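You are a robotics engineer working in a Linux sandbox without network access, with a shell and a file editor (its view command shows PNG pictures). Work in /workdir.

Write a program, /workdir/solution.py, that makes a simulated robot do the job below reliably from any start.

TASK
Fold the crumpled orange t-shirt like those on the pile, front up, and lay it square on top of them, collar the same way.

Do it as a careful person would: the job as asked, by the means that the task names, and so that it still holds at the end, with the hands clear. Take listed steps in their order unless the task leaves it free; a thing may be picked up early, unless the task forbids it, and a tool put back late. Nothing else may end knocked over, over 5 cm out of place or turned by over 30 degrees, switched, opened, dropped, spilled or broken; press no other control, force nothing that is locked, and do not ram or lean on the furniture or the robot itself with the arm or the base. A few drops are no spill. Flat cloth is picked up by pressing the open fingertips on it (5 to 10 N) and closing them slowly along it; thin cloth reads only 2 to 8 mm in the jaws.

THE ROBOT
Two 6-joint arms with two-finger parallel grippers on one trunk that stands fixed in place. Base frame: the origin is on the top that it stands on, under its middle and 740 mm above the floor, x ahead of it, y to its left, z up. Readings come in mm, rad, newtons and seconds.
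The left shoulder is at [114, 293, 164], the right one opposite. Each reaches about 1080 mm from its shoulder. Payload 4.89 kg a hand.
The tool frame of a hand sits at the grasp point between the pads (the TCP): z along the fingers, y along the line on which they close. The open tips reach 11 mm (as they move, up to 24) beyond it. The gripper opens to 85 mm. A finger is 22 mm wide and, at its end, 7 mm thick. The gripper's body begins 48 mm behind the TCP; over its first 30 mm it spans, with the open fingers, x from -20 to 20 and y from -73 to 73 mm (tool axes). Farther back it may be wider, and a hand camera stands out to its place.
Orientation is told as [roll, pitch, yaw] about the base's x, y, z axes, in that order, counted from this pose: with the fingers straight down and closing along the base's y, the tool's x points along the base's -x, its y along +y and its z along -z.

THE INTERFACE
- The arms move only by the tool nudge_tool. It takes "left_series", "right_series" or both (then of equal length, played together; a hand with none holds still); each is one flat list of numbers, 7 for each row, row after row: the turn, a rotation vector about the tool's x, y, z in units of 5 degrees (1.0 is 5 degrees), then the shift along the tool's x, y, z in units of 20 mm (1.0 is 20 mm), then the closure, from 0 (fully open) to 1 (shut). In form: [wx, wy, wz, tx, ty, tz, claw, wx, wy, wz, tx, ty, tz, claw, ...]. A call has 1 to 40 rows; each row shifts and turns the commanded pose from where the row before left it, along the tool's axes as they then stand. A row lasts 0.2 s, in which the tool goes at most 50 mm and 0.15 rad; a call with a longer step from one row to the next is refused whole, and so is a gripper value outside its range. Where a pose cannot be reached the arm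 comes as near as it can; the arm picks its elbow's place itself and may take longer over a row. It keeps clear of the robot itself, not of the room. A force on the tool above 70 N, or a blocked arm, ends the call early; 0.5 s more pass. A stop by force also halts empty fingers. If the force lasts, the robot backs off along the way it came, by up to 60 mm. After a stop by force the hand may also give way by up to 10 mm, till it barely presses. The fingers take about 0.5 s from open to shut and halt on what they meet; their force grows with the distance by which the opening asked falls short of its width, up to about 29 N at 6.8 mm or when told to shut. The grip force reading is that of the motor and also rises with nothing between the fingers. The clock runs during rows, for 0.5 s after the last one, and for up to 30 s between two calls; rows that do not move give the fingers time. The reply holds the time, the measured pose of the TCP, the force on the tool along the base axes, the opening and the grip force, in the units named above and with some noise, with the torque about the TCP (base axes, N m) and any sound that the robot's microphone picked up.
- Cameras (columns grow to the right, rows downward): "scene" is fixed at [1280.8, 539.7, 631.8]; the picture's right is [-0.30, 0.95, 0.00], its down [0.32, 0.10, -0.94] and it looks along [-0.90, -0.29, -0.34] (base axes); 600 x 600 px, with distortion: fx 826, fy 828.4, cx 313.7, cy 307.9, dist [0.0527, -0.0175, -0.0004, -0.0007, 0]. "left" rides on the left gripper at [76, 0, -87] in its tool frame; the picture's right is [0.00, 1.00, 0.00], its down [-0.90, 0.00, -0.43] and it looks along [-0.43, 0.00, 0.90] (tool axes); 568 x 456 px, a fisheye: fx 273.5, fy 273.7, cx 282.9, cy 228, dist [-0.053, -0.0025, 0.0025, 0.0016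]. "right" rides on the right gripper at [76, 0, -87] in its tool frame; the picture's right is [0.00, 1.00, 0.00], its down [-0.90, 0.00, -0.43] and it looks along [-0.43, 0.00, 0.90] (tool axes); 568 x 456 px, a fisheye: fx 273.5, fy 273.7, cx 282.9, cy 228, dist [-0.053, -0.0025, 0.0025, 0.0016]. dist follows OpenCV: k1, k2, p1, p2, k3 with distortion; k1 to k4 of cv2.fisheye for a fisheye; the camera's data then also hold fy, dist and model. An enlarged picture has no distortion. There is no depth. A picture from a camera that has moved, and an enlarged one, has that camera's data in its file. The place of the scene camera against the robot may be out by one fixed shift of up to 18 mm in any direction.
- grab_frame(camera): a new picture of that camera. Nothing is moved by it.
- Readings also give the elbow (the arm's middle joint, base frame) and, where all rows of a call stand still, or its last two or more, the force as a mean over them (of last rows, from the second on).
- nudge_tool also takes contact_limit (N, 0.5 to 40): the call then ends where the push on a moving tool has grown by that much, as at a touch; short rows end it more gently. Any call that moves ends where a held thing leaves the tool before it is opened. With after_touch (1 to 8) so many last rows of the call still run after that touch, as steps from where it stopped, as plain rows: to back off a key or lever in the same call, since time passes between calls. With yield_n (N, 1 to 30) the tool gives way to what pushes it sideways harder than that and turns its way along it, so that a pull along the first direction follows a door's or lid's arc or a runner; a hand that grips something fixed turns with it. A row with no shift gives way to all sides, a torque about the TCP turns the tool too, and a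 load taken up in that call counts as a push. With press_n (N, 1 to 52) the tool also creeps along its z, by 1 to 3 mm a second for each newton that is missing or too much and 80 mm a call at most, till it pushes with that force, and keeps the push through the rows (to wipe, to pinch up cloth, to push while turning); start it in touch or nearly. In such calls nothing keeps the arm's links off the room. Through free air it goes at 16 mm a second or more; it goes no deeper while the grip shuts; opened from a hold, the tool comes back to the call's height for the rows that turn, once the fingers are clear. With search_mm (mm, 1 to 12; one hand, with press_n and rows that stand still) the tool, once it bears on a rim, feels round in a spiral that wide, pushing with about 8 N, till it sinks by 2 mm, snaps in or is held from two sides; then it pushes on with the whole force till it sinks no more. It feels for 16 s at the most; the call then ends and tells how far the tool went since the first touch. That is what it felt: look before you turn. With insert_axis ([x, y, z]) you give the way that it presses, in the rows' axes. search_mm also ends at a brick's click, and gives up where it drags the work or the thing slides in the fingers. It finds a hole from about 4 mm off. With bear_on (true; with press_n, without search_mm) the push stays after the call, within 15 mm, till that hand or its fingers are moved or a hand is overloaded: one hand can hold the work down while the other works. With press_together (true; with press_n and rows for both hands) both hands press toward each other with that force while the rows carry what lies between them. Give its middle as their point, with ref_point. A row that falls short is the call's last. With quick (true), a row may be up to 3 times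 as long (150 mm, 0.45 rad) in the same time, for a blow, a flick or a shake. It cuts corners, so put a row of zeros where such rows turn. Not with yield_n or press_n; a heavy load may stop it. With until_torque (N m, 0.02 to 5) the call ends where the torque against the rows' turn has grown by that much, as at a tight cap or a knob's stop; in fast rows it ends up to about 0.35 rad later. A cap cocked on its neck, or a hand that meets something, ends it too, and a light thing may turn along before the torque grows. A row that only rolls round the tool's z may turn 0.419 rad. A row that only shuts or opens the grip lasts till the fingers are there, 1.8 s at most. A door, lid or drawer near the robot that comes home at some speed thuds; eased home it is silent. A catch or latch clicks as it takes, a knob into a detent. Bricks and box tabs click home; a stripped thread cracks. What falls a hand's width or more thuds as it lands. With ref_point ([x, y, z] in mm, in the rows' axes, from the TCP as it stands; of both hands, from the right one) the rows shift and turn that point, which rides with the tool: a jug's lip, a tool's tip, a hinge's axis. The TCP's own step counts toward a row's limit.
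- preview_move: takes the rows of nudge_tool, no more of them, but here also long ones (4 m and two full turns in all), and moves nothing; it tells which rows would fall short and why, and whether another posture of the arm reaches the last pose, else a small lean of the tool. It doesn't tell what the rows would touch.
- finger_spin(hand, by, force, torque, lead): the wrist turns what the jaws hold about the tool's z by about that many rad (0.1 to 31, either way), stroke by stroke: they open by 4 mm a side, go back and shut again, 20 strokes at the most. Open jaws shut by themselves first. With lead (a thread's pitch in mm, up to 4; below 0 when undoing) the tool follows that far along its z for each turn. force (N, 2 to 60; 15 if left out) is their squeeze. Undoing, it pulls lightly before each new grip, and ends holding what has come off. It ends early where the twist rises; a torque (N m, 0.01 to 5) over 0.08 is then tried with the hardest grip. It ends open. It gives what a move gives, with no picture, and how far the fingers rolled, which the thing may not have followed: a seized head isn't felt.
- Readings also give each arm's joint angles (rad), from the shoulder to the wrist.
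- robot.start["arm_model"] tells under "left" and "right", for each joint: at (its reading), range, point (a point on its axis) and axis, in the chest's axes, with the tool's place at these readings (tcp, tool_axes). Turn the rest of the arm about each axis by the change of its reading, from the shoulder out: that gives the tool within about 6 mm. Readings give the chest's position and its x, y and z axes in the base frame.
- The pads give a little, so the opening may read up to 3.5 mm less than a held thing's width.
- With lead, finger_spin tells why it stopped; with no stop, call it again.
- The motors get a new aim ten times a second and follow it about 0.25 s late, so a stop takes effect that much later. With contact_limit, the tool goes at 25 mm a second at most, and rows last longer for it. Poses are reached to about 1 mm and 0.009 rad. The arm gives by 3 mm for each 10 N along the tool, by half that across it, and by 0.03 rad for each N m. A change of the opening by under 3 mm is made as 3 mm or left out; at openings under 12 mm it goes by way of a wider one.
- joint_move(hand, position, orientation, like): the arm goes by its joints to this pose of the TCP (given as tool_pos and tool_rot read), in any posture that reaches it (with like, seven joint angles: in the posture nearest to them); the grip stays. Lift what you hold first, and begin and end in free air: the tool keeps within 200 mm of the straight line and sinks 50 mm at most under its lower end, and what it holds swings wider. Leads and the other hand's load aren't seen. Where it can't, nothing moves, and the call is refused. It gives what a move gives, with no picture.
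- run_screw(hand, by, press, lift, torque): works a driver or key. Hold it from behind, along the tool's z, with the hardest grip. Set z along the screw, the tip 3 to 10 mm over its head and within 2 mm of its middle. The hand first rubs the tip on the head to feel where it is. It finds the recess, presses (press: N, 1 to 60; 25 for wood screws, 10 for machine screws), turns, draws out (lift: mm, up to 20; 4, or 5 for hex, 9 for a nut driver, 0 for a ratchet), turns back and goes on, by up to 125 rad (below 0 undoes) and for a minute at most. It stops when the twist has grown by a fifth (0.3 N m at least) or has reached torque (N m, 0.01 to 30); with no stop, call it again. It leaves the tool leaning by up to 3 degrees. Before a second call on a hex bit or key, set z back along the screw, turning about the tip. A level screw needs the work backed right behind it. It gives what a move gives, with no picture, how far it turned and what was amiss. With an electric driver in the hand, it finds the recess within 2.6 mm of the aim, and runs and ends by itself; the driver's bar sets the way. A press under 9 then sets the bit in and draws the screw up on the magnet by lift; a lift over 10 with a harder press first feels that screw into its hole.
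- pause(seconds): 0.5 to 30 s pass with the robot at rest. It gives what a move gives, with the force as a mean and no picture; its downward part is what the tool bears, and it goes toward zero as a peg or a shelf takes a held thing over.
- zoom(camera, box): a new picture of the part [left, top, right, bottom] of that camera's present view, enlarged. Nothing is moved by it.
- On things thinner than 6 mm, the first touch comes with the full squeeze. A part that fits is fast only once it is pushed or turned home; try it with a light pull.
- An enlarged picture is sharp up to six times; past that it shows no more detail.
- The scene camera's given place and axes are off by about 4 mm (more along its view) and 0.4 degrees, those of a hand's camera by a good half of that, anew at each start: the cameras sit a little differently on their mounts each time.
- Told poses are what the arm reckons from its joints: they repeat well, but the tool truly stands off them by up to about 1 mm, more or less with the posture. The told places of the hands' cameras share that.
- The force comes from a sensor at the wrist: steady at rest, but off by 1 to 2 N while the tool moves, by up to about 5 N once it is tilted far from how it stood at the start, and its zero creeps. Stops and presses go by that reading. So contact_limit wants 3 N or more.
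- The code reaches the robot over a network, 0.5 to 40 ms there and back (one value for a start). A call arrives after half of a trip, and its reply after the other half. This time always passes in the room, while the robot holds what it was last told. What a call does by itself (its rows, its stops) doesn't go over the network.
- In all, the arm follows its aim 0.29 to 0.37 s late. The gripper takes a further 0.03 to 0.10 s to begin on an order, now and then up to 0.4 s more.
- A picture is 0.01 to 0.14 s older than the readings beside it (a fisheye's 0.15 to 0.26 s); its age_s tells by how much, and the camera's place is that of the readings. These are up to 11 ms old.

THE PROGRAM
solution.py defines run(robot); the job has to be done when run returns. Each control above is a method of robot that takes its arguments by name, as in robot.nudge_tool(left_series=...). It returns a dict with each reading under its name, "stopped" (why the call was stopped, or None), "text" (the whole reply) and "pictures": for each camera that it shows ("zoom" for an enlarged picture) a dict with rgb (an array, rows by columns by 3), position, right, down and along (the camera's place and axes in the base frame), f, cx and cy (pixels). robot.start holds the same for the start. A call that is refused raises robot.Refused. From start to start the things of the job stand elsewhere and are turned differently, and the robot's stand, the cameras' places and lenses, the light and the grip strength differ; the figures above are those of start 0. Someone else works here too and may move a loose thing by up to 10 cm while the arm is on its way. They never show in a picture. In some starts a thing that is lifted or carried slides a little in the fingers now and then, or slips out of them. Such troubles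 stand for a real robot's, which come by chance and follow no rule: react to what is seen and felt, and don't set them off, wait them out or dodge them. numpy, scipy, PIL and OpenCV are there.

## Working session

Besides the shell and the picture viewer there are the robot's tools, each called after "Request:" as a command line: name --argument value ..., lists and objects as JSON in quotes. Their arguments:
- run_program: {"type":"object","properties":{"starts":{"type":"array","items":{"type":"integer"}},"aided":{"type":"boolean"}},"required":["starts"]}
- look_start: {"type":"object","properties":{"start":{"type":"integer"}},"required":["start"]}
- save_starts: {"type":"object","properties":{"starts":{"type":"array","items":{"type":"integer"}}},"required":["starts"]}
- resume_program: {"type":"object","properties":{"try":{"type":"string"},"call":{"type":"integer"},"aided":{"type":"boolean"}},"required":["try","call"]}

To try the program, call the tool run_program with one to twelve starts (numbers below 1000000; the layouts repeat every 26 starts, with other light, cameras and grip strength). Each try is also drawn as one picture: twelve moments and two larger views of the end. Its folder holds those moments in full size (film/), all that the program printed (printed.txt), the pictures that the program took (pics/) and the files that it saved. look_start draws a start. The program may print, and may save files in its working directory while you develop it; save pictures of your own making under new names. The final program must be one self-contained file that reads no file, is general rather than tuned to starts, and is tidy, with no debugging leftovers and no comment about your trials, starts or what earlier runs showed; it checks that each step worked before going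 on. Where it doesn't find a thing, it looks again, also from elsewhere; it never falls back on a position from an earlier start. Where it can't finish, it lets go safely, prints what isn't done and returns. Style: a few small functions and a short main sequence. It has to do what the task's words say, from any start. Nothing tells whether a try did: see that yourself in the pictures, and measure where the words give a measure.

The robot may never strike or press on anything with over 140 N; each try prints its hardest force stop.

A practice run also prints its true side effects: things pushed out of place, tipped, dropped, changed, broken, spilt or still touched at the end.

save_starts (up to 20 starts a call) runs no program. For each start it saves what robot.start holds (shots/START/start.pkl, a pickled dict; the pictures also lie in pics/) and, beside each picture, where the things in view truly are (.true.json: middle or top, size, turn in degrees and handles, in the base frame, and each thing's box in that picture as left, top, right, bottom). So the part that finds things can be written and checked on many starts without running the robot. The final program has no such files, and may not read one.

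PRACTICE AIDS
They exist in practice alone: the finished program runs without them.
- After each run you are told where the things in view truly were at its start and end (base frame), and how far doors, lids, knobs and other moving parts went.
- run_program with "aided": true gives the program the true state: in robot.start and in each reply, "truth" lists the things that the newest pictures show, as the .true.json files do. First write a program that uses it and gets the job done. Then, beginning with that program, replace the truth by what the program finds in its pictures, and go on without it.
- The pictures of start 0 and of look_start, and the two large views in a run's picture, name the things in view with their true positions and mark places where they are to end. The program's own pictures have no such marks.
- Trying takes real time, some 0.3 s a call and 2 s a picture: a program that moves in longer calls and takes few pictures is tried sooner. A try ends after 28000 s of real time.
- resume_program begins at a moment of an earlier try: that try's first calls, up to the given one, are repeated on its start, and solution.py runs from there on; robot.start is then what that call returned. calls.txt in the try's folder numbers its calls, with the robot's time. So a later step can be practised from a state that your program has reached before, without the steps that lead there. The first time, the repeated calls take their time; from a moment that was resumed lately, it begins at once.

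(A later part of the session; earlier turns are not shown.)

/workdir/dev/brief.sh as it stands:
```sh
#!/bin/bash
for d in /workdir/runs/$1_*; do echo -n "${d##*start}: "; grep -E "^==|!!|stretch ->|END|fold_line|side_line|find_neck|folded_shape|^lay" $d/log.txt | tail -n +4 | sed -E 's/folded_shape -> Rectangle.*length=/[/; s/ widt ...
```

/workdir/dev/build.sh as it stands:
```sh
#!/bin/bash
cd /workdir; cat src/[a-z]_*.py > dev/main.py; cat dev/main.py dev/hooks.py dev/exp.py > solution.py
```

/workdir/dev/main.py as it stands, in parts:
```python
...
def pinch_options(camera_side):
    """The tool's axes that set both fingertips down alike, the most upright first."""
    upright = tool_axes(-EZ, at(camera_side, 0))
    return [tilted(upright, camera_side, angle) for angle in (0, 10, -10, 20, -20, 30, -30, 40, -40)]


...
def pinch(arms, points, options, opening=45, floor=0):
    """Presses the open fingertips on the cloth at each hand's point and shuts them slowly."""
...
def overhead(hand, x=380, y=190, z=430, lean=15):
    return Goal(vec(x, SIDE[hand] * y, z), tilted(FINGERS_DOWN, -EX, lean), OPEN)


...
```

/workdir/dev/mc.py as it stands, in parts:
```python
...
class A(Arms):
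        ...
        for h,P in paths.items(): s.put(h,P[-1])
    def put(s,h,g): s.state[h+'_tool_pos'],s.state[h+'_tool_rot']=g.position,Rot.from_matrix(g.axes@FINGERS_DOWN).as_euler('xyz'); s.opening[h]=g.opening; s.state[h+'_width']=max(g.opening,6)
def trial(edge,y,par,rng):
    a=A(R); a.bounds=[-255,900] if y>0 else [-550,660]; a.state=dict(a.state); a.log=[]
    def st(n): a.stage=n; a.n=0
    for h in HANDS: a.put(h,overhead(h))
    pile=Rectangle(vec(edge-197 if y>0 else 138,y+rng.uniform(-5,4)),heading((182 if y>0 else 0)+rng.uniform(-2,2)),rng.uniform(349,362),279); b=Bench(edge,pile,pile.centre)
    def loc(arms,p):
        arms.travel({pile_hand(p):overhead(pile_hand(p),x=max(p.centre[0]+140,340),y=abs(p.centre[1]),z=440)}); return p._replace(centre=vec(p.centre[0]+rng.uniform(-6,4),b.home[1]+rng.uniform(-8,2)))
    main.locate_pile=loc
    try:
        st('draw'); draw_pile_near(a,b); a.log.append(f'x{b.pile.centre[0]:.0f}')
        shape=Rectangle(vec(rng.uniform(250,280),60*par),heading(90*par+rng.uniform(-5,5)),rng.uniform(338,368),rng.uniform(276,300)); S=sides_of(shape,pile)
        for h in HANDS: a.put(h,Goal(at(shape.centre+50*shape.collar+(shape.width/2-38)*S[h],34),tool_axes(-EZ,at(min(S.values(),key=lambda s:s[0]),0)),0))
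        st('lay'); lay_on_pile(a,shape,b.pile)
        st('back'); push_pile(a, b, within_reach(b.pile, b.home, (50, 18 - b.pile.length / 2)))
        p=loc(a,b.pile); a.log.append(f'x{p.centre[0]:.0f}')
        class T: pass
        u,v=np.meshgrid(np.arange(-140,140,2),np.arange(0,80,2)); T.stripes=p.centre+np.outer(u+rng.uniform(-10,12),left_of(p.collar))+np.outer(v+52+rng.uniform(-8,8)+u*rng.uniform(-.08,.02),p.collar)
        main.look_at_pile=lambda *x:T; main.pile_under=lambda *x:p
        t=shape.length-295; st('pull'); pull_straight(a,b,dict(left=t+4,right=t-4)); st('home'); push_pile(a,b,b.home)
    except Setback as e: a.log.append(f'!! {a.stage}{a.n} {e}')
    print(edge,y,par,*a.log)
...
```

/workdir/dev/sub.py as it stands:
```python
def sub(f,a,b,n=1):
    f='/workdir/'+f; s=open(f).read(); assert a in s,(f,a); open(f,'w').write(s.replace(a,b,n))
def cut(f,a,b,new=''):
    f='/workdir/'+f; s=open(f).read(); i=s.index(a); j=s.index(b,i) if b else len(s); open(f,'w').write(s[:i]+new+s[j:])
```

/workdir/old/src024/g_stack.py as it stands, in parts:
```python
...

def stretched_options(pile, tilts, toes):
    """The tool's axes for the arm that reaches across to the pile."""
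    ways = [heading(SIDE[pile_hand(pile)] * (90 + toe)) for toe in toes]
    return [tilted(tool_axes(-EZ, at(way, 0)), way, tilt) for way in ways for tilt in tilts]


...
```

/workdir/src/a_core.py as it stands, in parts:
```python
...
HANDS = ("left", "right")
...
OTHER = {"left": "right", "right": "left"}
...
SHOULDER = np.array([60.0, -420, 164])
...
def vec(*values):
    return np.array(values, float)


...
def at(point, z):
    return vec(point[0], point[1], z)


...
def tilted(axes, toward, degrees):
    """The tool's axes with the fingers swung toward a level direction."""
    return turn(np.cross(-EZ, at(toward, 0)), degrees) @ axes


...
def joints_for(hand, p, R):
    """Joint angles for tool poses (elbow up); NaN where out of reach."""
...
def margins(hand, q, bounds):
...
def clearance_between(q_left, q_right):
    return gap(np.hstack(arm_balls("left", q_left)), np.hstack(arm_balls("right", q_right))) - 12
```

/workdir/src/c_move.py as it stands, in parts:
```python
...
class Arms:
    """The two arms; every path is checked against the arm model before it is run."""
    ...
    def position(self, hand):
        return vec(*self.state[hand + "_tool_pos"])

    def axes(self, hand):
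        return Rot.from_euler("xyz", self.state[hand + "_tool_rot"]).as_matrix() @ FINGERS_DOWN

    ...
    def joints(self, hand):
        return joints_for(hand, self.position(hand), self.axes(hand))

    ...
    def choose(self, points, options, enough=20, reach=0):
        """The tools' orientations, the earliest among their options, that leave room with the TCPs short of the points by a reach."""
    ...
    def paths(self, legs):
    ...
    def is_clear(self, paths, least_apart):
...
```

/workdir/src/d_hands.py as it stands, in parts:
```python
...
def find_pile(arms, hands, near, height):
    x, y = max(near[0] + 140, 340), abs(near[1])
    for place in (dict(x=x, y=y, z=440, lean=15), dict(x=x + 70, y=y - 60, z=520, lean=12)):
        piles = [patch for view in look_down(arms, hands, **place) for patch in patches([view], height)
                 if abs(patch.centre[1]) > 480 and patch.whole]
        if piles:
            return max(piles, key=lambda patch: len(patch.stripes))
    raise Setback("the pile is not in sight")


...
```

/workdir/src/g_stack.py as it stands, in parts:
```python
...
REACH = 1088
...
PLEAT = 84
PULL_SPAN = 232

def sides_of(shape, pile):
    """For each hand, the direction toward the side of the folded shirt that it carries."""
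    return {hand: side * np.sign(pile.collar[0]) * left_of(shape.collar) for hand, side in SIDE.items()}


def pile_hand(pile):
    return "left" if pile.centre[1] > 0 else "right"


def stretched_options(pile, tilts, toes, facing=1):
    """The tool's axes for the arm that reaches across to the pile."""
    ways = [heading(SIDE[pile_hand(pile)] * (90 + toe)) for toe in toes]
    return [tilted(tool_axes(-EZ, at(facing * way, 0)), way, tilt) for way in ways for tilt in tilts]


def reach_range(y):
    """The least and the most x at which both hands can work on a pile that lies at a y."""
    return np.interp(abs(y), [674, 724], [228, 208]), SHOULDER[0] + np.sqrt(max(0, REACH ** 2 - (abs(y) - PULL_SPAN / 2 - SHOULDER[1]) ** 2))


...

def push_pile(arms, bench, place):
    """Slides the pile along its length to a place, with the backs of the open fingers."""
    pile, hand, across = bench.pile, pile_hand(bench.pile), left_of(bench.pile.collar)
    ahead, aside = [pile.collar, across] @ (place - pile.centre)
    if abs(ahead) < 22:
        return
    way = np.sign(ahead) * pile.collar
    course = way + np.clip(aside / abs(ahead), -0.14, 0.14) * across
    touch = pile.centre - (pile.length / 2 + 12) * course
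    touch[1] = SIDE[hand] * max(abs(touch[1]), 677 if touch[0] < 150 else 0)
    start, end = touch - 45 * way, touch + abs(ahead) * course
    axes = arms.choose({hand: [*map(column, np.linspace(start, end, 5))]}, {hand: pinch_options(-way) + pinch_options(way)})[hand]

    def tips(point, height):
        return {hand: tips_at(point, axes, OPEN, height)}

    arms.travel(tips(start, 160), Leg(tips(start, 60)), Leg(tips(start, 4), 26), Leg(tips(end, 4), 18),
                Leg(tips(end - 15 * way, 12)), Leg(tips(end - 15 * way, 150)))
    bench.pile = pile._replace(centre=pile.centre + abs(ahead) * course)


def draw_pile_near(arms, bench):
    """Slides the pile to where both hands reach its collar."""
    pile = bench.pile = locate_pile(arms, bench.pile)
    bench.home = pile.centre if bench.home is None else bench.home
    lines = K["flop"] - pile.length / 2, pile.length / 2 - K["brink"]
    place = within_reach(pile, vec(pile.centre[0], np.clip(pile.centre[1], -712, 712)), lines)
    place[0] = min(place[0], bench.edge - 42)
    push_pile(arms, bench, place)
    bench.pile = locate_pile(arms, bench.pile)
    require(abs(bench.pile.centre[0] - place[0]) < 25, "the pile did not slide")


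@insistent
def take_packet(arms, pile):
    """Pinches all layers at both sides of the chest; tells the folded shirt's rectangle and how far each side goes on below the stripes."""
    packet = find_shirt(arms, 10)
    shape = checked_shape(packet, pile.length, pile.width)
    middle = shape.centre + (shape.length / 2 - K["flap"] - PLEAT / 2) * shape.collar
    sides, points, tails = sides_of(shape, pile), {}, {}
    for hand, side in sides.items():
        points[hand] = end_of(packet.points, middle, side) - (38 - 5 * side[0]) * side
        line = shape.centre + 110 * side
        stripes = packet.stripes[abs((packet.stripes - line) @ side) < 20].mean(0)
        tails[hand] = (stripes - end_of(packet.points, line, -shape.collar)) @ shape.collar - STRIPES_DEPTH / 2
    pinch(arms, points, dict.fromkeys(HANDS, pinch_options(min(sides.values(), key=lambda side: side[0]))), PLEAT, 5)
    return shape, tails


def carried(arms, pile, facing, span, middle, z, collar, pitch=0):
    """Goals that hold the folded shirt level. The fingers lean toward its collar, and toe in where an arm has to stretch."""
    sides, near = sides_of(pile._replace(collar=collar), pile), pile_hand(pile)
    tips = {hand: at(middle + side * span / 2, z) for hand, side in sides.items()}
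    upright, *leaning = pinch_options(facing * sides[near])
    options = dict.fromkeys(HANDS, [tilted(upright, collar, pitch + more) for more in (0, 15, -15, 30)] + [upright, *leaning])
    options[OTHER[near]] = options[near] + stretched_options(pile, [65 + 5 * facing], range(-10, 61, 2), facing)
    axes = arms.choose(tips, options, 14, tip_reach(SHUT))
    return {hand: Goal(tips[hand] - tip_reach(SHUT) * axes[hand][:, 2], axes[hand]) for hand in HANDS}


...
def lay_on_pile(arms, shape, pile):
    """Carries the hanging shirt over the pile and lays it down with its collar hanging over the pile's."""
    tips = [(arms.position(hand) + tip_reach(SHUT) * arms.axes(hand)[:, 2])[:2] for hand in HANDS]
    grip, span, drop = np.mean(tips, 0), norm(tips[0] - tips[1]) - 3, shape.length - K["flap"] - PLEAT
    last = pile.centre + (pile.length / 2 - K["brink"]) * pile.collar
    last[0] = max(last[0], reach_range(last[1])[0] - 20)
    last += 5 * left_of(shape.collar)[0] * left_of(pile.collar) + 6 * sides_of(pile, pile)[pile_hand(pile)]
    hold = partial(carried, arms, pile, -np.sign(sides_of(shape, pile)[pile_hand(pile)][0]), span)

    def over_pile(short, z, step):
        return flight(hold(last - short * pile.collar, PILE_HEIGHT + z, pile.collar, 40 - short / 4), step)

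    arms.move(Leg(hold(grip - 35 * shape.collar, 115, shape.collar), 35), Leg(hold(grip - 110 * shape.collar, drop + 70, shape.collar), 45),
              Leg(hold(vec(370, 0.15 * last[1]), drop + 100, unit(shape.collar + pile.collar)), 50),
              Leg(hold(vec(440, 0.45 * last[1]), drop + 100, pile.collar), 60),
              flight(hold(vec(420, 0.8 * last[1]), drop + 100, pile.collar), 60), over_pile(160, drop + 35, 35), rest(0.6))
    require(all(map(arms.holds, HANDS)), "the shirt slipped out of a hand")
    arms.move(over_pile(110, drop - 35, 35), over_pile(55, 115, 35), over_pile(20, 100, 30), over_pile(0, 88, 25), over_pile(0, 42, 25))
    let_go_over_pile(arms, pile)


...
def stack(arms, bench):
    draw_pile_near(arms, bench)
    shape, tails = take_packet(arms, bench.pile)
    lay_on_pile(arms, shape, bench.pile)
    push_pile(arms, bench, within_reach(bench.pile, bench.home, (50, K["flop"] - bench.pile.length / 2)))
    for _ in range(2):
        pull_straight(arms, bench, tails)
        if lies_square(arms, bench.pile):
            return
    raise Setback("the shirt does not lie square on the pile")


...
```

```bash
cd /workdir; bash dev/brief.sh 024 420; grep -h "take_packet ->" runs/02[2-4]_*/log.txt | cut -c1-150
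```

```text
11: spread_di; 675.0; 839.6;lay_yoke;take_shou; (([276., 34.]), (154), (1.5)); 606.9;lay_open;take_side; side_line; 584.9;lay_open;take_side; fold_line; 644.6;fold_side;take_cros; [660.0,292.0);fold_half;draw_pile; [362.9,280.1);push_pile; [406.5,287.2); !! the pile did not slide;END 164.3;

13: spread_di; 790.4;lay_yoke;take_shou; (([228., -78.]), (-146), (3.0)); 635.8;lay_open;take_side; fold_line; 645.8;fold_side;take_cros; [659.4,273.2);fold_half;draw_pile; [349.6,279.2);push_pile; [360.6,278.2);take_pack; [362.0,300.0);lay_on_pi;push_pile;pull_stra;check_sta;push_pile;finish;inspect;END 178.4;

14: spread_di; 807.2;lay_yoke;take_shou; (([224., -82.]), (-150), (3.4)); 628.6;lay_open;take_side; fold_line; 644.6;fold_side;take_cros; [669.2,280.3);fold_half;draw_pile; [349.9,275.9);push_pile; [351.1,278.1);take_pack; [348.0,294.0);lay_on_pi;push_pile;pull_stra; !! an arm has no room for a move ('left', 'fore', 61, '0/14', array([;finish;inspect;END 160.0;

15: spread_di; 783.9;lay_yoke;take_shou; (([224., -84.]), (-148), (3.8)); 626.0;lay_open;take_side; fold_line; 648.7;fold_side;take_cros; [672.0,278.0);fold_half;draw_pile; [355.6,283.0);push_pile; [355.1,282.4);take_pack; [364.4,311.4);lay_on_pi;push_pile;pull_stra; !! an arm fell short;finish;inspect;END 165.2;

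16: spread_di; 816.3;lay_yoke;take_shou; (([228., -70.]), (-148), (4.6)); 659.7;lay_open;take_side; fold_line; 646.2;fold_side;take_cros; [683.9,270.0);fold_half;draw_pile; [355.1,282.2);push_pile; [358.0,280.0);take_pack; [345.8,293.5);lay_on_pi; !! a move was stopped: stopped in row 8 (left hand): the arm was bloc;END 145.3;

2: spread_di; 794.5;lay_yoke;take_shou; (([232., -48.]), (-150), (2.2)); 608.1;lay_open;take_side; fold_line; 643.2;fold_side;take_cros; [667.1,267.0);fold_half;draw_pile; [349.4,276.8);push_pile; [354.0,276.0);take_pack; [344.2,286.8);lay_on_pi;push_pile;pull_stra;check_sta;push_pile;finish;inspect;END 178.7;

21: spread_di; 784.3;lay_yoke;take_shou; (([238., -82.]), (-144), (5.1)); (([226., -68.]), (-148), (5.0)); 642.3;lay_open;take_side; fold_line; 655.1;fold_side;take_cros; [682.8,279.5);fold_half;draw_pile; [351.5,278.9);push_pile; [363.5,280.0);take_pack; [334.8,300.7);lay_on_pi;push_pile;pull_stra;check_sta;push_pile;finish;inspect;END 186.2;

23:  !! a move was stopped: stopped in row 4 (left hand): the force on the;spread_di; !! a place is out of reach; !! a place is out of reach; !! a place is out of reach; !! a place is out of reach; !! a place is out of reach; !! a place is out of reach; !! a place is out of reach; !! an arm has no room for a move ('left', 'fore', 50, '0/21', array([;spread_di; !! a place is out of reach; !! a place is out of reach; !! a 

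24: spread_di; 789.3;lay_yoke;take_shou; (([240., -82.]), (-146), (2.9)); 640.7;lay_open;take_side; fold_line; 648.5;fold_side;take_cros; [672.0,260.5);fold_half;draw_pile; [347.5,277.1);push_pile; [358.0,276.0);take_pack; [348.0,300.0);lay_on_pi; !! an arm fell short;END 134.7;

3: spread_di; 801.5;lay_yoke;take_shou; (([232., -50.]), (-146), (1.9)); 623.4;lay_open;take_side; fold_line; 640.1;fold_side;take_cros; [666.0,268.0);fold_half;draw_pile; [347.9,277.8);push_pile; [355.8,278.1);take_pack; [342.6,296.4);lay_on_pi; !! a move was stopped: stopped in row 9 (left hand): the arm was bloc;END 137.8;

5: spread_di; 804.6;lay_yoke;take_shou; (([214., -70.]), (-152), (6.4)); 646.0;lay_open;take_side; fold_line; 647.5;fold_side;take_cros; [666.0,280.0);fold_half;draw_pile; [351.6,278.8);push_pile; [351.1,279.5);take_pack; [372.0,296.0);lay_on_pi;push_pile;pull_stra;check_sta;push_pile;finish;inspect;END 184.1;

6: spread_di; 800.8;lay_yoke;take_shou; (([218., -94.]), (-148), (5.6)); 648.5;lay_open;take_side; fold_line; 647.9;fold_side;take_cros; [680.0,280.0);fold_half;draw_pile; [355.2,279.5);push_pile; [353.5,281.0);take_pack; [344.2,298.9);lay_on_pi;push_pile;pull_stra;check_sta;push_pile;finish;inspect;END 185.7;

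  take_packet -> Rectangle(centre=([277. , -39.9]), collar=([ 0., -1.]), length=353.3, width=283.8)
  take_packet -> Rectangle(centre=([272.8, -60. ]), collar=([ 0., -1.]), length=359.8, width=298.1)
  take_packet -> Rectangle(centre=([270.2, -39.1]), collar=([ 0., -1.]), length=335.4, width=298.1)
  take_packet -> Rectangle(centre=([263. , -47.2]), collar=([ 0., -1.]), length=359.6, width=312.0)
  take_packet -> Rectangle(centre=([274., -48.]), collar=([-0., -1.]), length=356.0, width=304.0)
  take_packet -> Rectangle(centre=([273.6, -34.5]), collar=([ 0., -1.]), length=347.6, width=290.2)
  take_packet -> Rectangle(centre=([274. , -28.6]), collar=([ 0., -1.]), length=348.1, width=286.4)
  take_packet -> Rectangle(centre=([277., -38.]), collar=([-0., -1.]), length=352.0, width=290.0)
  take_packet -> Rectangle(centre=([281.8, -49.6]), collar=([-0., -1.]), length=357.3, width=303.9)
  take_packet -> Rectangle(centre=([274. , -52.9]), collar=([ 0., -1.]), length=348.6, width=289.7)
  take_packet -> (Rectangle(centre=([279.7, -36.6]), collar=([ 0.1, -1. ]), length=346.7, width=290.7), {'left': (160.1), 'right': (160.7)})
  take_packet -> (Rectangle(centre=([268.5, -60.4]), collar=([-0., -1.]), length=344.9, width=283.3), {'left': (156.4), 'right': (158.5)})
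  take_packet -> (Rectangle(centre=([266.3, -60.1]), collar=([-0., -1.]), length=360.8, width=284.6), {'left': (170.3), 'right': (167.8)})
  take_packet -> (Rectangle(centre=([277.8, -45.9]), collar=([ 0., -1.]), length=342.2, width=292.0), {'left': (160.2), 'right': (148.2)})
  take_packet -> (Rectangle(centre=([260.6, -50.8]), collar=([-0., -1.]), length=353.0, width=294.4), {'left': (96.0), 'right': (154.2)})
  take_packet -> (Rectangle(centre=([271.7, -44. ]), collar=([-0., -1.]), length=352.0, width=288.0), {'left': (164.0), 'right': (164.0)})
  take_packet -> (Rectangle(centre=([265.1, -62.2]), collar=([ 0., -1.]), length=372.5, width=278.2), {'left': (176.6), 'right': (169.6)})
  take_packet -> (Rectangle(centre=([271.5, -56. ]), collar=([-0., -1.]), length=368.0, width=298.0), {'left': (180.0), 'right': (168.0)})
  take_packet -> (Rectangle(centre=([271.9, -43. ]), collar=([-0., -1.]), length=358.0, width=288.0), {'left': (170.0), 'right': (156.0)})
  take_packet -> (Rectangle(centre=([270.1, -32.3]), collar=([ 0.1, -1. ]), length=358.9, width=294.1), {'left': (176.8), 'right': (164.8)})
  take_packet -> (Rectangle(centre=([268., -65.]), collar=([-0., -1.]), length=362.0, width=300.0), {'left': (67.2), 'right': (62.3)})
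  take_packet -> (Rectangle(centre=([267., -66.]), collar=([-0., -1.]), length=348.0, width=294.0), {'left': (55.0), 'right': (47.2)})
  take_packet -> (Rectangle(centre=([283. , -62.8]), collar=([-0., -1.]), length=364.4, width=311.4), {'left': (66.8), 'right': (64.8)})
  take_packet -> (Rectangle(centre=([264.2, -55.2]), collar=([ 0.1, -1. ]), length=345.8, width=293.5), {'left': (60.1), 'right': (53.1)})
  take_packet -> (Rectangle(centre=([272.2, -39.2]), collar=([ 0.1, -1. ]), length=344.2, width=286.8), {'left': (57.4), 'right': (49.4)})
  take_packet -> (Rectangle(centre=([258.9, -68.8]), collar=([ 0., -1.]), length=334.8, width=300.7), {'left': (48.5), 'right': (34.2)})
  take_packet -> (Rectangle(centre=([274., -60.]), collar=([-0., -1.]), length=348.0, width=300.0), {'left': (53.0), 'right': (44.8)})
  take_packet -> (Rectangle(centre=([259.2, -43.8]), collar=([-0., -1.]), length=342.6, width=296.4), {'left': (57.1), 'right': (54.0)})
  take_packet -> (Rectangle(centre=([272., -62.]), collar=([-0., -1.]), length=372.0, width=296.0), {'left': (73.7), 'right': (65.1)})
  take_packet -> (Rectangle(centre=([261.9, -64.8]), collar=([-0., -1.]), length=344.2, width=298.9), {'left': (49.0), 'right': (46.4)})
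```

```bash
cd /workdir; cp -r src old/src025b; python - <<'EOF'
import sys; sys.path.insert(0,'dev')
from sub import *
f='src/g_stack.py'
sub(f,'''def stretched_options(pile, tilts, toes, facing=1):''','''def stretched_options(pile, tilts, toes):''')
sub(f,'''at(facing * way, 0)''','''at(way, 0)''')
cut(f,'def reach_range','def push_pile','''def reach_range(y, span):
    """The least and the most x at which the hands, a span apart, can work on a pile that lies at a y."""
    return np.interp(abs(y), [674, 724], [228, 208]), SHOULDER[0] + np.sqrt(max(0, REACH ** 2 - (abs(y) - span / 2 - SHOULDER[1]) ** 2))


def within_reach(pile, place, lines, span):
    """The nearest place for the pile where both hands reach the lines that far from its middle toward its collar."""
    x, y = place
    for offset in np.multiply(lines, pile.collar[0]):
        x = np.clip(x + offset, *reach_range(y, span)) - offset
    return vec(x, y)


''')
sub(f,'-712, 712)), lines)','-712, 712)), lines, CARRY_SPAN)')
sub(f,'PULL_SPAN = 232','CARRY_SPAN, PULL_SPAN = 190, 232')
sub(f,'reach_range(last[1])[0]','reach_range(last[1], span)[0]')
sub(f,'- bench.pile.length / 2)))','- bench.pile.length / 2), PULL_SPAN))')
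sub(f,'''    pinch(arms, points, dict.fromkeys(HANDS, pinch_options(min(sides.values(), key=lambda side: side[0]))), PLEAT, 5)''',
'''    pinch(arms, points, {hand: pinch_options(sign * sides[pile_hand(pile)]) for hand, sign in facings(shape, pile).items()}, PLEAT, 5)''')
sub(f,'''@insistent
def take_packet''','''def facings(shape, pile):
    """For each hand, whether its camera ends toward the pile's side (1) or away from it (-1)."""
    near = pile_hand(pile)
    return {near: -np.sign(sides_of(shape, pile)[near][0]), OTHER[near]: 1}


@insistent
def take_packet''')
cut(f,'    upright, *leaning = pinch','    axes = arms.choose(tips','''    options = {}
    for hand in HANDS:
        toed = pinch_options(facing[hand] * sides[near])
        options[hand] = [tilted(axes, collar, pitch + more) for axes in toed[:5] for more in (0, 15, -15, 30)] + toed
    options[OTHER[near]] += stretched_options(pile, [70], range(-10, 61, 2))
''')
sub(f,'-np.sign(sides_of(shape, pile)[pile_hand(pile)][0]), span)','facings(shape, pile), span)')
sub('dev/mc.py','at(min(S.values(),key=lambda s:s[0]),0)),0))','at(min(S.values(),key=lambda s:s[0]),0)),0))\n        P={h:a.position(h)[:2] for h in HANDS}\n        for h in HANDS: a.put(h,overhead(h))\n        st("pack"); pinch(a,P,{h:pinch_options(s*S[pile_hand(pile)]) for h,s in facings(shape,pile).items()},PLEAT,5); a.log.append(str([round(np.degrees(np.arcsin(a.axes(h)[0,2]))) for h in HANDS]))')
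sub('dev/mc.py','b.pile.length / 2)))','b.pile.length / 2), PULL_SPAN))')
EOF
bash dev/build.sh; time python dev/mc.py
```

```text
465 674 -1 x378 [0, 0] lay1:6@5/12,17 x272
465 674 -1 x372 [0, 0] lay1:4@4/13,16 x281
465 674 -1 x381 [0, 0] lay1:8@4/12,17 x275
465 674 1 x374 pack0:1@9/14,43 [-20, 10] !! lay0 an arm has no room for a move
465 674 1 x373 pack0:2@9/14,40 [-20, 10] !! lay0 an arm has no room for a move
465 674 1 x375 [-20, 10] !! lay0 an arm has no room for a move
410 724 -1 x365 [0, 0] x250
410 724 -1 x366 [0, 0] x238 pull0:8@10/14,22
410 724 -1 x365 [0, 0] x256
410 724 1 x360 pack0:6@9/14,56 [-20, 10] !! lay0 an arm has no room for a move
410 724 1 x368 pack0:9@9/14,54 [-30, 0] !! lay0 an arm has no room for a move
410 724 1 x367 pack0:0@9/14,29 [-10, 20] lay0:-21@14/32,8 x258
465 724 -1 x359 [0, 0] x252
465 724 -1 x360 [0, -10] x260 pull0:-0@11/14,26 pull1:8@1/6,23
465 724 1 x360 pack0:6@7/14,28 [-10, 20] lay0:-14@14/32,4 lay1:9@10/12,14 x254 pull0:9@10/14,14
465 724 1 x365 pack0:6@9/14,44 [-20, 10] !! lay0 an arm has no room for a move
430 -677 -1 x328 [0, 0] lay1:15@1/11,6 lay2:126@9/9,6 x390 pull2:5@10/10,59 pull3:2@4/9,56
430 -677 -1 x337 [0, 0] lay0:10@26/32,34 x391 pull2:8@13/13,63 pull3:5@4/9,56
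430 -677 1 x332 [10, -20] !! lay0 an arm has no room for a move
430 -677 1 x320 [0, -20] !! lay0 an arm has no room for a move
365 674 -1 x324 pack0:2@4/10,55 [0, -10] x273
365 674 1 draw1:318@28/28,6 x323 pack0:8@9/14,52 [-20, 10] !! lay0 an arm has no room for a move
315 674 -1 draw1:295@32/32,2 x275 [0, 0] lay1:2@4/13,20 x270
315 674 1 draw1:296@32/32,3 x271 pack0:8@9/14,54 [-30, 0] !! lay0 an arm has no room for a move
real	0m26.558s
user	0m26.586s
sys	0m0.168s
```

```bash
cd /workdir; python - <<'EOF'
import sys; sys.path.insert(0,'dev')
from sub import *
f='src/g_stack.py'
sub(f,'''def stretched_options(pile, tilts, toes):''','''def stretched_options(pile, tilts, toes, facing=1):''')
sub(f,'''at(way, 0)''','''at(facing * way, 0)''')
sub(f,'''    pinch(arms, points, {hand: pinch_options(sign * sides[pile_hand(pile)]) for hand, sign in facings(shape, pile).items()}, PLEAT, 5)''','''    pinch(arms, points, dict.fromkeys(HANDS, pinch_options(min(sides.values(), key=lambda side: side[0]))), PLEAT, 5)''')
cut(f,'def facings','@insistent\ndef take_packet','')
cut(f,'    options = {}\n','    axes = arms.choose(tips','''    upright, *leaning = pinch_options(facing * sides[near])
    options = dict.fromkeys(HANDS, [tilted(upright, collar, pitch + more) for more in (0, 15, -15, 30)] + [upright, *leaning])
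    options[OTHER[near]] = options[near] + stretched_options(pile, [70], range(-10, 61, 2), facing)
''')
sub(f,'facings(shape, pile), span)','-np.sign(sides_of(shape, pile)[pile_hand(pile)][0]), span)')
sub('dev/mc.py','{h:pinch_options(s*S[pile_hand(pile)]) for h,s in facings(shape,pile).items()}','dict.fromkeys(HANDS,pinch_options(min(S.values(),key=lambda s:s[0])))')
sub('dev/mc.py','''    def put(s''','''    def is_clear(self, paths, least):
        ok = Arms.is_clear(self, paths, least)
        if not ok and least<0:
            Q = {h: self.joints(h) for h in HANDS}
            for h, path in paths.items():
                Q[h] = joints_for(h, [p.position for p in path], [p.axes for p in path])
                m = {k: np.nan_to_num(v, nan=-999) for k, v in margins(h, Q[h], self.bounds).items()}; k = min(m, key=lambda k: m[k].min()); i = m[k].argmin()
                if m[k][i]<0: self.log.append(f'{h} {k} {m[k][i]:.0f} {i}/{len(path)} {path[i].position} {Q[h][i]}')
            g=clearance_between(*Q.values()); self.log.append(f'between {g.min():.0f}@{g.argmin()}')
        return ok
    def put(s''')
EOF
bash dev/build.sh; time python dev/mc.py
```

```text
465 674 -1 x378 [0, 0] lay1:6@5/12,17 x272
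465 674 -1 x372 [0, 0] x281
465 674 -1 x381 [0, 0] lay1:8@4/12,17 x275
465 674 1 x374 [-10, 0] lay1:6@5/12,12 lay2:10@7/8,13 x272
465 674 1 x371 [0, 0] lay1:4@5/13,12 x276
465 674 1 x379 [0, 0] lay1:4@5/13,12 x281
410 724 -1 x361 [0, 0] x263
410 724 -1 x359 [0, 0] lay1:7@9/11,14 x250 pull0:6@11/14,21
410 724 -1 x363 [0, 0] x257
410 724 1 x362 [-10, 0] x259 pull0:7@11/14,32
410 724 1 x359 [0, 0] lay1:7@9/11,12 x263 pull0:8@11/14,37
410 724 1 x361 [0, 0] x254
465 724 -1 x367 [0, 0] lay1:10@9/11,14 x250 pull0:3@9/13,29 pull1:4@1/6,30 pull2:9@1/13,34
465 724 -1 x362 [0, 0] x262
465 724 1 x359 pack0:0@4/10,51 [-10, 0] right joint -20 28/32 [369.68 615.86 279.82] [ 1.09  1.4   0.08  2.69  1.29 -0.11] between -13@29 !! lay0 an arm has no room for a move
465 724 1 x360 [0, 0] lay1:-7@10/12,4 lay2:2@1/8,7 x255 pull0:4@11/14,11
430 -677 -1 x321 [0, 0] x389 pull2:9@10/10,49 pull3:10@1/9,60
430 -677 -1 x325 [0, 0] x386 pull2:6@10/10,59 pull3:3@4/9,56
430 -677 1 x330 [0, 0] lay1:16@1/11,5 lay2:120@9/9,5 x386 pull2:9@13/13,50 pull3:6@4/9,56
430 -677 1 x337 [0, 0] x384 pull2:8@10/10,36 pull3:5@4/9,56
365 674 -1 x323 [0, 0] x274
365 674 1 x325 [0, 0] x279
315 674 -1 draw1:300@31/31,4 x273 [0, 0] x270
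315 674 1 draw1:298@32/32,5 x277 [0, 0] x277
real	0m38.243s
user	0m38.192s
sys	0m0.232s
```

```bash
cd /workdir; python dev/fake.py 11 23 18 4 7 2>&1 | cut -c1-250
```

```text
Setback: an arm has no room for a move
Not done: the shirt does not lie neatly folded on the pile.
11 685 inspect END 158.2   !! a place is out of reach   !! a place is out of reach   !! a place is out of reach
Setback: an arm has no room for a move
Not done: the shirt does not lie neatly folded on the pile.
23 685 inspect END 177.8   !! a place is out of reach   !! a place is out of reach   !! a place is out of reach
The shirt lies folded on the pile.
18 410 pat END 188.0
The shirt lies folded on the pile.
4 315 inspect END 166.8
The shirt lies folded on the pile.
7 465 pat END 179.0
```

```bash
cd /workdir; sed -n '/== lay_on_pile/,$p' /tmp/f_start11/log.txt | cut -c1-420
```

```text
== lay_on_pile
  #66 mv33 t=129.6 r=4 L[ 324 -551  264] F[0. 0. 0.] w4 R[ 312 -780  279] F[0. 0. 0.] w4  
  #67 mv14 t=133.0 r=4 L[ 483 -554   89] F[0. 0. 0.] w4 R[ 463 -783   99] F[0. 0. 0.] w4  
  #68 mv9 t=135.4 r=4 L[ 485 -498  180] F[0. 0. 0.] w60.0 R[ 424 -782  215] F[0. 0. 0.] w60.0  
  #69 mv10 t=138.0 r=4 L[450   0 430] F[0. 0. 0.] w85.0  
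== push_pile
  #70 mv22 t=143.0 r=4 R[ 186 -677  163] F[0. 0. 0.] w85.0  
== pull_straight
  #71 mv8 t=145.2 r=4 R[ 528 -675  440] F[0. 0. 0.] w85.0  
  #72 p20 right
  !! a place is out of reach
  !! a place is out of reach
  !! a place is out of reach
  !! a place is out of reach
  !! a place is out of reach
  !! an arm has no room for a move ('right', 'front', -37, '1/4', array([ 598.4, -615.4,  520. ]), array([-0.5,  0.5,  0.5,  0.8,  1.7, -0.5])) ('between', np.float64(292.62819655180635))
== clear_up
== push_pile
  #73 mv32 t=152.2 r=4 R[ 334 -676  163] F[0. 0. 0.] w85.0  
== finish
  !! a place is out of reach
  #74 mv5 t=153.8 r=4 L[ 450 -200  300] F[0. 0. 0.] w85.0  
== inspect
  #75 mv6 t=155.6 r=4 R[ 380 -675  400] F[0. 0. 0.] w85.0  
  #76 p21 right
  #77 p22 zoom
  #78 p23 left
  #79 p24 zoom
  #80 mv3 t=156.8 r=4 R[ 340 -675  440] F[0. 0. 0.] w85.0  
  #81 p25 right
  #82 mv4 t=158.2 r=4 R[ 250 -675  400] F[0. 0. 0.] w85.0  
  #83 p26 right
END 158.2
```

```bash
cd /workdir; python - <<'EOF'
import sys; sys.path.insert(0,'dev')
from sub import *
sub('src/d_hands.py','dict(x=x + 70, y=y - 60, z=520, lean=12)','dict(x=min(x + 60, 520), y=y - 60, z=520, lean=8)')
EOF
bash dev/build.sh; python dev/fake.py 11 23 2>&1 | cut -c1-250
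```

```text
The shirt lies folded on the pile.
11 685 inspect END 174.0   !! a place is out of reach
The shirt lies folded on the pile.
23 685 inspect END 193.6   !! a place is out of reach
```

Request:
run_program --starts '[56,71,63,75,52,62,70,72,74,77,64,59]' --aided true

```text
start 56: the program ran to its end; ended at 96 s after 54 calls; force stops 0; side effects: ww tee on the floor; picture: runs/026_start56/film.png
truly, at the start (base frame, mm): orange t-shirt middle [155.0, 52.0, 41.0], its own corners (two of the hem, then the upper outer ends) [[189.0, 37.0, 2.0], [271.0, 83.0, 2.0], [148.0, 111.0, 1.0], [227.0, -79.0, 1.0]], the middle of its top edge [147.0, 59.0, 3.0], 14% lying open; folded orange t-shirt middle [112.0, 724.0, 29.0], turned 91.0 degrees
truly, at the end (base frame, mm): orange t-shirt middle [391.0, -105.0, -713.0], its own corners (two of the hem, then the upper outer ends) [[296.0, -102.0, -736.0], [319.0, 17.0, -739.0], [263.0, -31.0, -739.0], [589.0, -150.0, -730.0]], the middle of its top edge [346.0, -183.0, -729.0], 20% lying open
Setback: the shoulders do not lie open
Setback: the shoulders do not lie open
Not done: the shirt does not lie neatly folded on the pile.

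start 71: the program ran to its end; ended at 214 s after 106 calls; force stops 0; side effects: none; picture: runs/026_start71/film.png
truly, at the start (base frame, mm): orange t-shirt middle [158.0, -2.0, 41.0], its own corners (two of the hem, then the upper outer ends) [[184.0, -28.0, 2.0], [277.0, -11.0, 2.0], [171.0, 56.0, 1.0], [181.0, -149.0, 1.0]], the middle of its top edge [152.0, 8.0, 3.0], 14% lying open
truly, at the end (base frame, mm): orange t-shirt middle [195.0, 681.0, 54.0], its own corners (two of the hem, then the upper outer ends) [[89.0, 606.0, 55.0], [77.0, 726.0, 52.0], [113.0, 605.0, 67.0], [148.0, 716.0, 62.0]], the middle of its top edge [18.0, 669.0, 41.0], 27% lying open; folded orange t-shirt middle [177.0, 674.0, 29.0], turned 93.0 degrees; folded orange t-shirt middle [167.0, 677.0, 9.0], turned 90.0 degrees
Setback: the fingers did not catch the cloth
Not done: the shirt does not lie neatly folded on the pile.

start 63: the program ran to its end; ended at 98 s after 55 calls; force stops 0; side effects: none; picture: runs/026_start63/film.png
truly, at the start (base frame, mm): orange t-shirt middle [187.0, -9.0, 41.0], its own corners (two of the hem, then the upper outer ends) [[149.0, -10.0, 2.0], [96.0, -87.0, 2.0], [218.0, -59.0, 1.0], [65.0, 78.0, 1.0]], the middle of its top edge [197.0, -11.0, 3.0], 14% lying open; lunch box lid middle [552.0, 390.0, 67.0], turned to -0.0 degrees (shut 0.0, open 105.0)
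truly, at the end (base frame, mm): orange t-shirt middle [231.0, 57.0, 13.0], its own corners (two of the hem, then the upper outer ends) [[298.0, -214.0, 4.0], [179.0, -295.0, 4.0], [114.0, 216.0, 5.0], [490.0, 213.0, 4.0]], the middle of its top edge [143.0, 356.0, 2.0], 49% lying open; lunch box lid middle [552.0, 390.0, 67.0], turned to -0.0 degrees (shut 0.0, open 105.0)
truly, parts that move: lunch box lid turns from 0 (shut) to 105 (open) degrees: -0 at the start, -0 to -0 on the way, -0 at the end
Setback: the shirt does not lie open
Not done: the shirt does not lie neatly folded on the pile.

start 75: the program ran to its end; ended at 72 s after 42 calls; force stops 0; side effects: none; picture: runs/026_start75/film.png
truly, at the start (base frame, mm): orange t-shirt middle [189.0, 17.0, 41.0], its own corners (two of the hem, then the upper outer ends) [[154.0, 30.0, 2.0], [75.0, -23.0, 2.0], [200.0, -41.0, 1.0], [107.0, 142.0, 1.0]], the middle of its top edge [197.0, 11.0, 3.0], 14% lying open; lunch box lid middle [552.0, 390.0, 67.0], turned to -0.0 degrees (shut 0.0, open 105.0)
truly, at the end (base frame, mm): orange t-shirt middle [237.0, 148.0, 20.0], its own corners (two of the hem, then the upper outer ends) [[69.0, 98.0, 2.0], [127.0, 131.0, 64.0], [382.0, 14.0, 6.0], [277.0, 239.0, 1.0]], the middle of its top edge [389.0, 145.0, 2.0], 31% lying open; lunch box lid middle [552.0, 390.0, 67.0], turned to -0.0 degrees (shut 0.0, open 105.0)
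truly, parts that move: lunch box lid turns from 0 (shut) to 105 (open) degrees: -0 at the start, -0 to -0 on the way, -0 at the end
Setback: the shirt does not lie open
Not done: the shirt does not lie neatly folded on the pile.

start 52: the program ran to its end; ended at 176 s after 86 calls; force stops 0; side effects: ww pile was pushed out of place; picture: runs/026_start52/film.png
truly, at the start (base frame, mm): orange t-shirt middle [235.0, 122.0, 41.0], its own corners (two of the hem, then the upper outer ends) [[269.0, 109.0, 2.0], [349.0, 159.0, 2.0], [225.0, 181.0, 1.0], [313.0, -5.0, 1.0]], the middle of its top edge [226.0, 129.0, 3.0], 14% lying open; folded orange t-shirt middle [212.0, 724.0, 29.0], turned 91.0 degrees; folded orange t-shirt middle [194.0, 719.0, 9.0], turned 89.0 degrees
truly, at the end (base frame, mm): orange t-shirt middle [102.0, 722.0, 56.0], its own corners (two of the hem, then the upper outer ends) [[37.0, 674.0, 13.0], [33.0, 753.0, 15.0], [17.0, 671.0, 29.0], [52.0, 757.0, 83.0]], the middle of its top edge [52.0, 719.0, 2.0], 20% lying open; folded orange t-shirt middle [216.0, 714.0, 29.0], turned 95.0 degrees; folded orange t-shirt middle [314.0, 710.0, 9.0], turned 91.0 degrees
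truly, parts that move: lunch box lid turns from 0 (shut) to 105 (open) degrees: -0 at the start, -0 to -0 on the way, -0 at the end
Setback: the pile's end does not show
Not done: the shirt does not lie neatly folded on the pile.

start 62: the program ran to its end; ended at 186 s after 98 calls; force stops 0; side effects: none; picture: runs/026_start62/film.png
truly, at the start (base frame, mm): orange t-shirt middle [196.0, -7.0, 41.0], its own corners (two of the hem, then the upper outer ends) [[232.0, -17.0, 2.0], [306.0, 43.0, 2.0], [180.0, 50.0, 1.0], [289.0, -124.0, 1.0]], the middle of its top edge [187.0, -2.0, 3.0], 14% lying open
truly, at the end (base frame, mm): orange t-shirt middle [289.0, 670.0, 50.0], its own corners (two of the hem, then the upper outer ends) [[146.0, 612.0, 49.0], [156.0, 737.0, 49.0], [207.0, 601.0, 49.0], [235.0, 736.0, 63.0]], the middle of its top edge [118.0, 672.0, 41.0], 27% lying open; folded orange t-shirt middle [279.0, 668.0, 29.0], turned 92.0 degrees; folded orange t-shirt middle [270.0, 664.0, 9.0], turned 90.0 degrees
truly, parts that move: lunch box lid turns from 0 (shut) to 105 (open) degrees: -0 at the start, -0 to -0 on the way, -0 at the end
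The shirt lies folded on the pile.

start 70: the program ran to its end; ended at 212 s after 105 calls; force stops 0; side effects: ww pile was pushed out of place; picture: runs/026_start70/film.png
truly, at the start (base frame, mm): orange t-shirt middle [210.0, 135.0, 41.0], its own corners (two of the hem, then the upper outer ends) [[241.0, 114.0, 2.0], [330.0, 145.0, 2.0], [214.0, 194.0, 1.0], [258.0, -7.0, 1.0]], the middle of its top edge [204.0, 143.0, 3.0], 14% lying open
truly, at the end (base frame, mm): orange t-shirt middle [256.0, 727.0, 50.0], its own corners (two of the hem, then the upper outer ends) [[125.0, 666.0, 49.0], [121.0, 773.0, 48.0], [193.0, 671.0, 57.0], [196.0, 786.0, 54.0]], the middle of its top edge [78.0, 716.0, 41.0], 28% lying open
truly, parts that move: lunch box lid turns from 0 (shut) to 105 (open) degrees: -0 at the start, -0 to -0 on the way, -0 at the end
The shirt lies folded on the pile.

start 72: the program ran to its end; ended at 191 s after 98 calls; force stops 0; side effects: none; picture: runs/026_start72/film.png
truly, at the start (base frame, mm): orange t-shirt middle [269.0, 92.0, 41.0], its own corners (two of the hem, then the upper outer ends) [[306.0, 89.0, 2.0], [368.0, 160.0, 2.0], [243.0, 146.0, 1.0], [380.0, -7.0, 1.0]], the middle of its top edge [259.0, 96.0, 3.0], 14% lying open
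truly, at the end (base frame, mm): orange t-shirt middle [286.0, 682.0, 52.0], its own corners (two of the hem, then the upper outer ends) [[174.0, 609.0, 53.0], [173.0, 731.0, 48.0], [215.0, 627.0, 56.0], [230.0, 746.0, 65.0]], the middle of its top edge [110.0, 689.0, 41.0], 28% lying open; folded orange t-shirt middle [277.0, 669.0, 29.0], turned 94.0 degrees; folded orange t-shirt middle [268.0, 660.0, 9.0], turned 92.0 degrees
truly, parts that move: lunch box lid turns from 0 (shut) to 105 (open) degrees: -0 at the start, -0 to -0 on the way, -0 at the end
The shirt lies folded on the pile.

start 74: the program ran to its end; ended at 215 s after 105 calls; force stops 0; side effects: ww pile was pushed out of place; picture: runs/026_start74/film.png
truly, at the start (base frame, mm): orange t-shirt middle [234.0, 149.0, 41.0], its own corners (two of the hem, then the upper outer ends) [[265.0, 128.0, 2.0], [354.0, 160.0, 2.0], [238.0, 208.0, 1.0], [283.0, 8.0, 1.0]], the middle of its top edge [227.0, 157.0, 3.0], 14% lying open; folded orange t-shirt middle [212.0, 724.0, 29.0], turned 91.0 degrees; folded orange t-shirt middle [194.0, 719.0, 9.0], turned 89.0 degrees
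truly, at the end (base frame, mm): orange t-shirt middle [275.0, -13.0, 37.0], its own corners (two of the hem, then the upper outer ends) [[367.0, 4.0, 31.0], [306.0, -30.0, 1.0], [250.0, 113.0, 3.0], [270.0, 1.0, 44.0]], the middle of its top edge [334.0, -46.0, 8.0], 15% lying open
truly, parts that move: lunch box lid turns from 0 (shut) to 105 (open) degrees: -0 at the start, -0 to -0 on the way, -0 at the end
Setback: an arm has no room for a move
Not done: the shirt does not lie neatly folded on the pile.

start 77: the program ran to its end; ended at 185 s after 93 calls; force stops 0; side effects: ww pile was pushed out of place; picture: runs/026_start77/film.png
truly, at the start (base frame, mm): orange t-shirt middle [242.0, 87.0, 41.0], its own corners (two of the hem, then the upper outer ends) [[273.0, 66.0, 2.0], [361.0, 101.0, 2.0], [244.0, 146.0, 1.0], [294.0, -53.0, 1.0]], the middle of its top edge [235.0, 95.0, 3.0], 14% lying open; folded orange t-shirt middle [211.0, 724.0, 29.0], turned 91.0 degrees; folded orange t-shirt middle [194.0, 719.0, 9.0], turned 89.0 degrees
truly, at the end (base frame, mm): orange t-shirt middle [261.0, 734.0, 51.0], its own corners (two of the hem, then the upper outer ends) [[128.0, 691.0, 45.0], [148.0, 779.0, 50.0], [175.0, 668.0, 57.0], [198.0, 790.0, 65.0]], the middle of its top edge [82.0, 741.0, 41.0], 27% lying open; folded orange t-shirt middle [215.0, 710.0, 29.0], turned 95.0 degrees; folded orange t-shirt middle [324.0, 713.0, 9.0], turned 90.0 degrees
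truly, parts that move: lunch box lid turns from 0 (shut) to 105 (open) degrees: -0 at the start, -0 to -0 on the way, -0 at the end
The shirt lies folded on the pile.

start 64: the program ran to its end; ended at 201 s after 98 calls; force stops 0; side effects: ww pile was pushed out of place; picture: runs/026_start64/film.png
truly, at the start (base frame, mm): orange t-shirt middle [208.0, 132.0, 41.0], its own corners (two of the hem, then the upper outer ends) [[243.0, 122.0, 2.0], [318.0, 180.0, 2.0], [192.0, 190.0, 1.0], [298.0, 13.0, 1.0]], the middle of its top edge [199.0, 138.0, 3.0], 14% lying open
truly, at the end (base frame, mm): orange t-shirt middle [256.0, 749.0, 51.0], its own corners (two of the hem, then the upper outer ends) [[111.0, 673.0, 44.0], [122.0, 784.0, 49.0], [178.0, 696.0, 56.0], [200.0, 821.0, 55.0]], the middle of its top edge [80.0, 754.0, 41.0], 27% lying open; folded orange t-shirt middle [216.0, 718.0, 29.0], turned 93.0 degrees; folded orange t-shirt middle [323.0, 714.0, 9.0], turned 90.0 degrees
truly, parts that move: lunch box lid turns from 0 (shut) to 105 (open) degrees: -0 at the start, -0 to -0 on the way, -0 at the end
The shirt lies folded on the pile.

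start 59: the program ran to its end; ended at 196 s after 98 calls; force stops 0; side effects: none; picture: runs/026_start59/film.png
truly, at the start (base frame, mm): orange t-shirt middle [218.0, 92.0, 41.0], its own corners (two of the hem, then the upper outer ends) [[248.0, 70.0, 2.0], [338.0, 98.0, 2.0], [224.0, 151.0, 1.0], [260.0, -51.0, 1.0]], the middle of its top edge [211.0, 101.0, 3.0], 14% lying open
truly, at the end (base frame, mm): orange t-shirt middle [294.0, 662.0, 52.0], its own corners (two of the hem, then the upper outer ends) [[145.0, 595.0, 47.0], [149.0, 692.0, 53.0], [232.0, 609.0, 64.0], [250.0, 709.0, 57.0]], the middle of its top edge [132.0, 647.0, 41.0], 27% lying open; folded orange t-shirt middle [276.0, 668.0, 29.0], turned 95.0 degrees; folded orange t-shirt middle [268.0, 658.0, 9.0], turned 92.0 degrees
truly, parts that move: lunch box lid turns from 0 (shut) to 105 (open) degrees: -0 at the start, -0 to -0 on the way, -0 at the end
The shirt lies folded on the pile.
```

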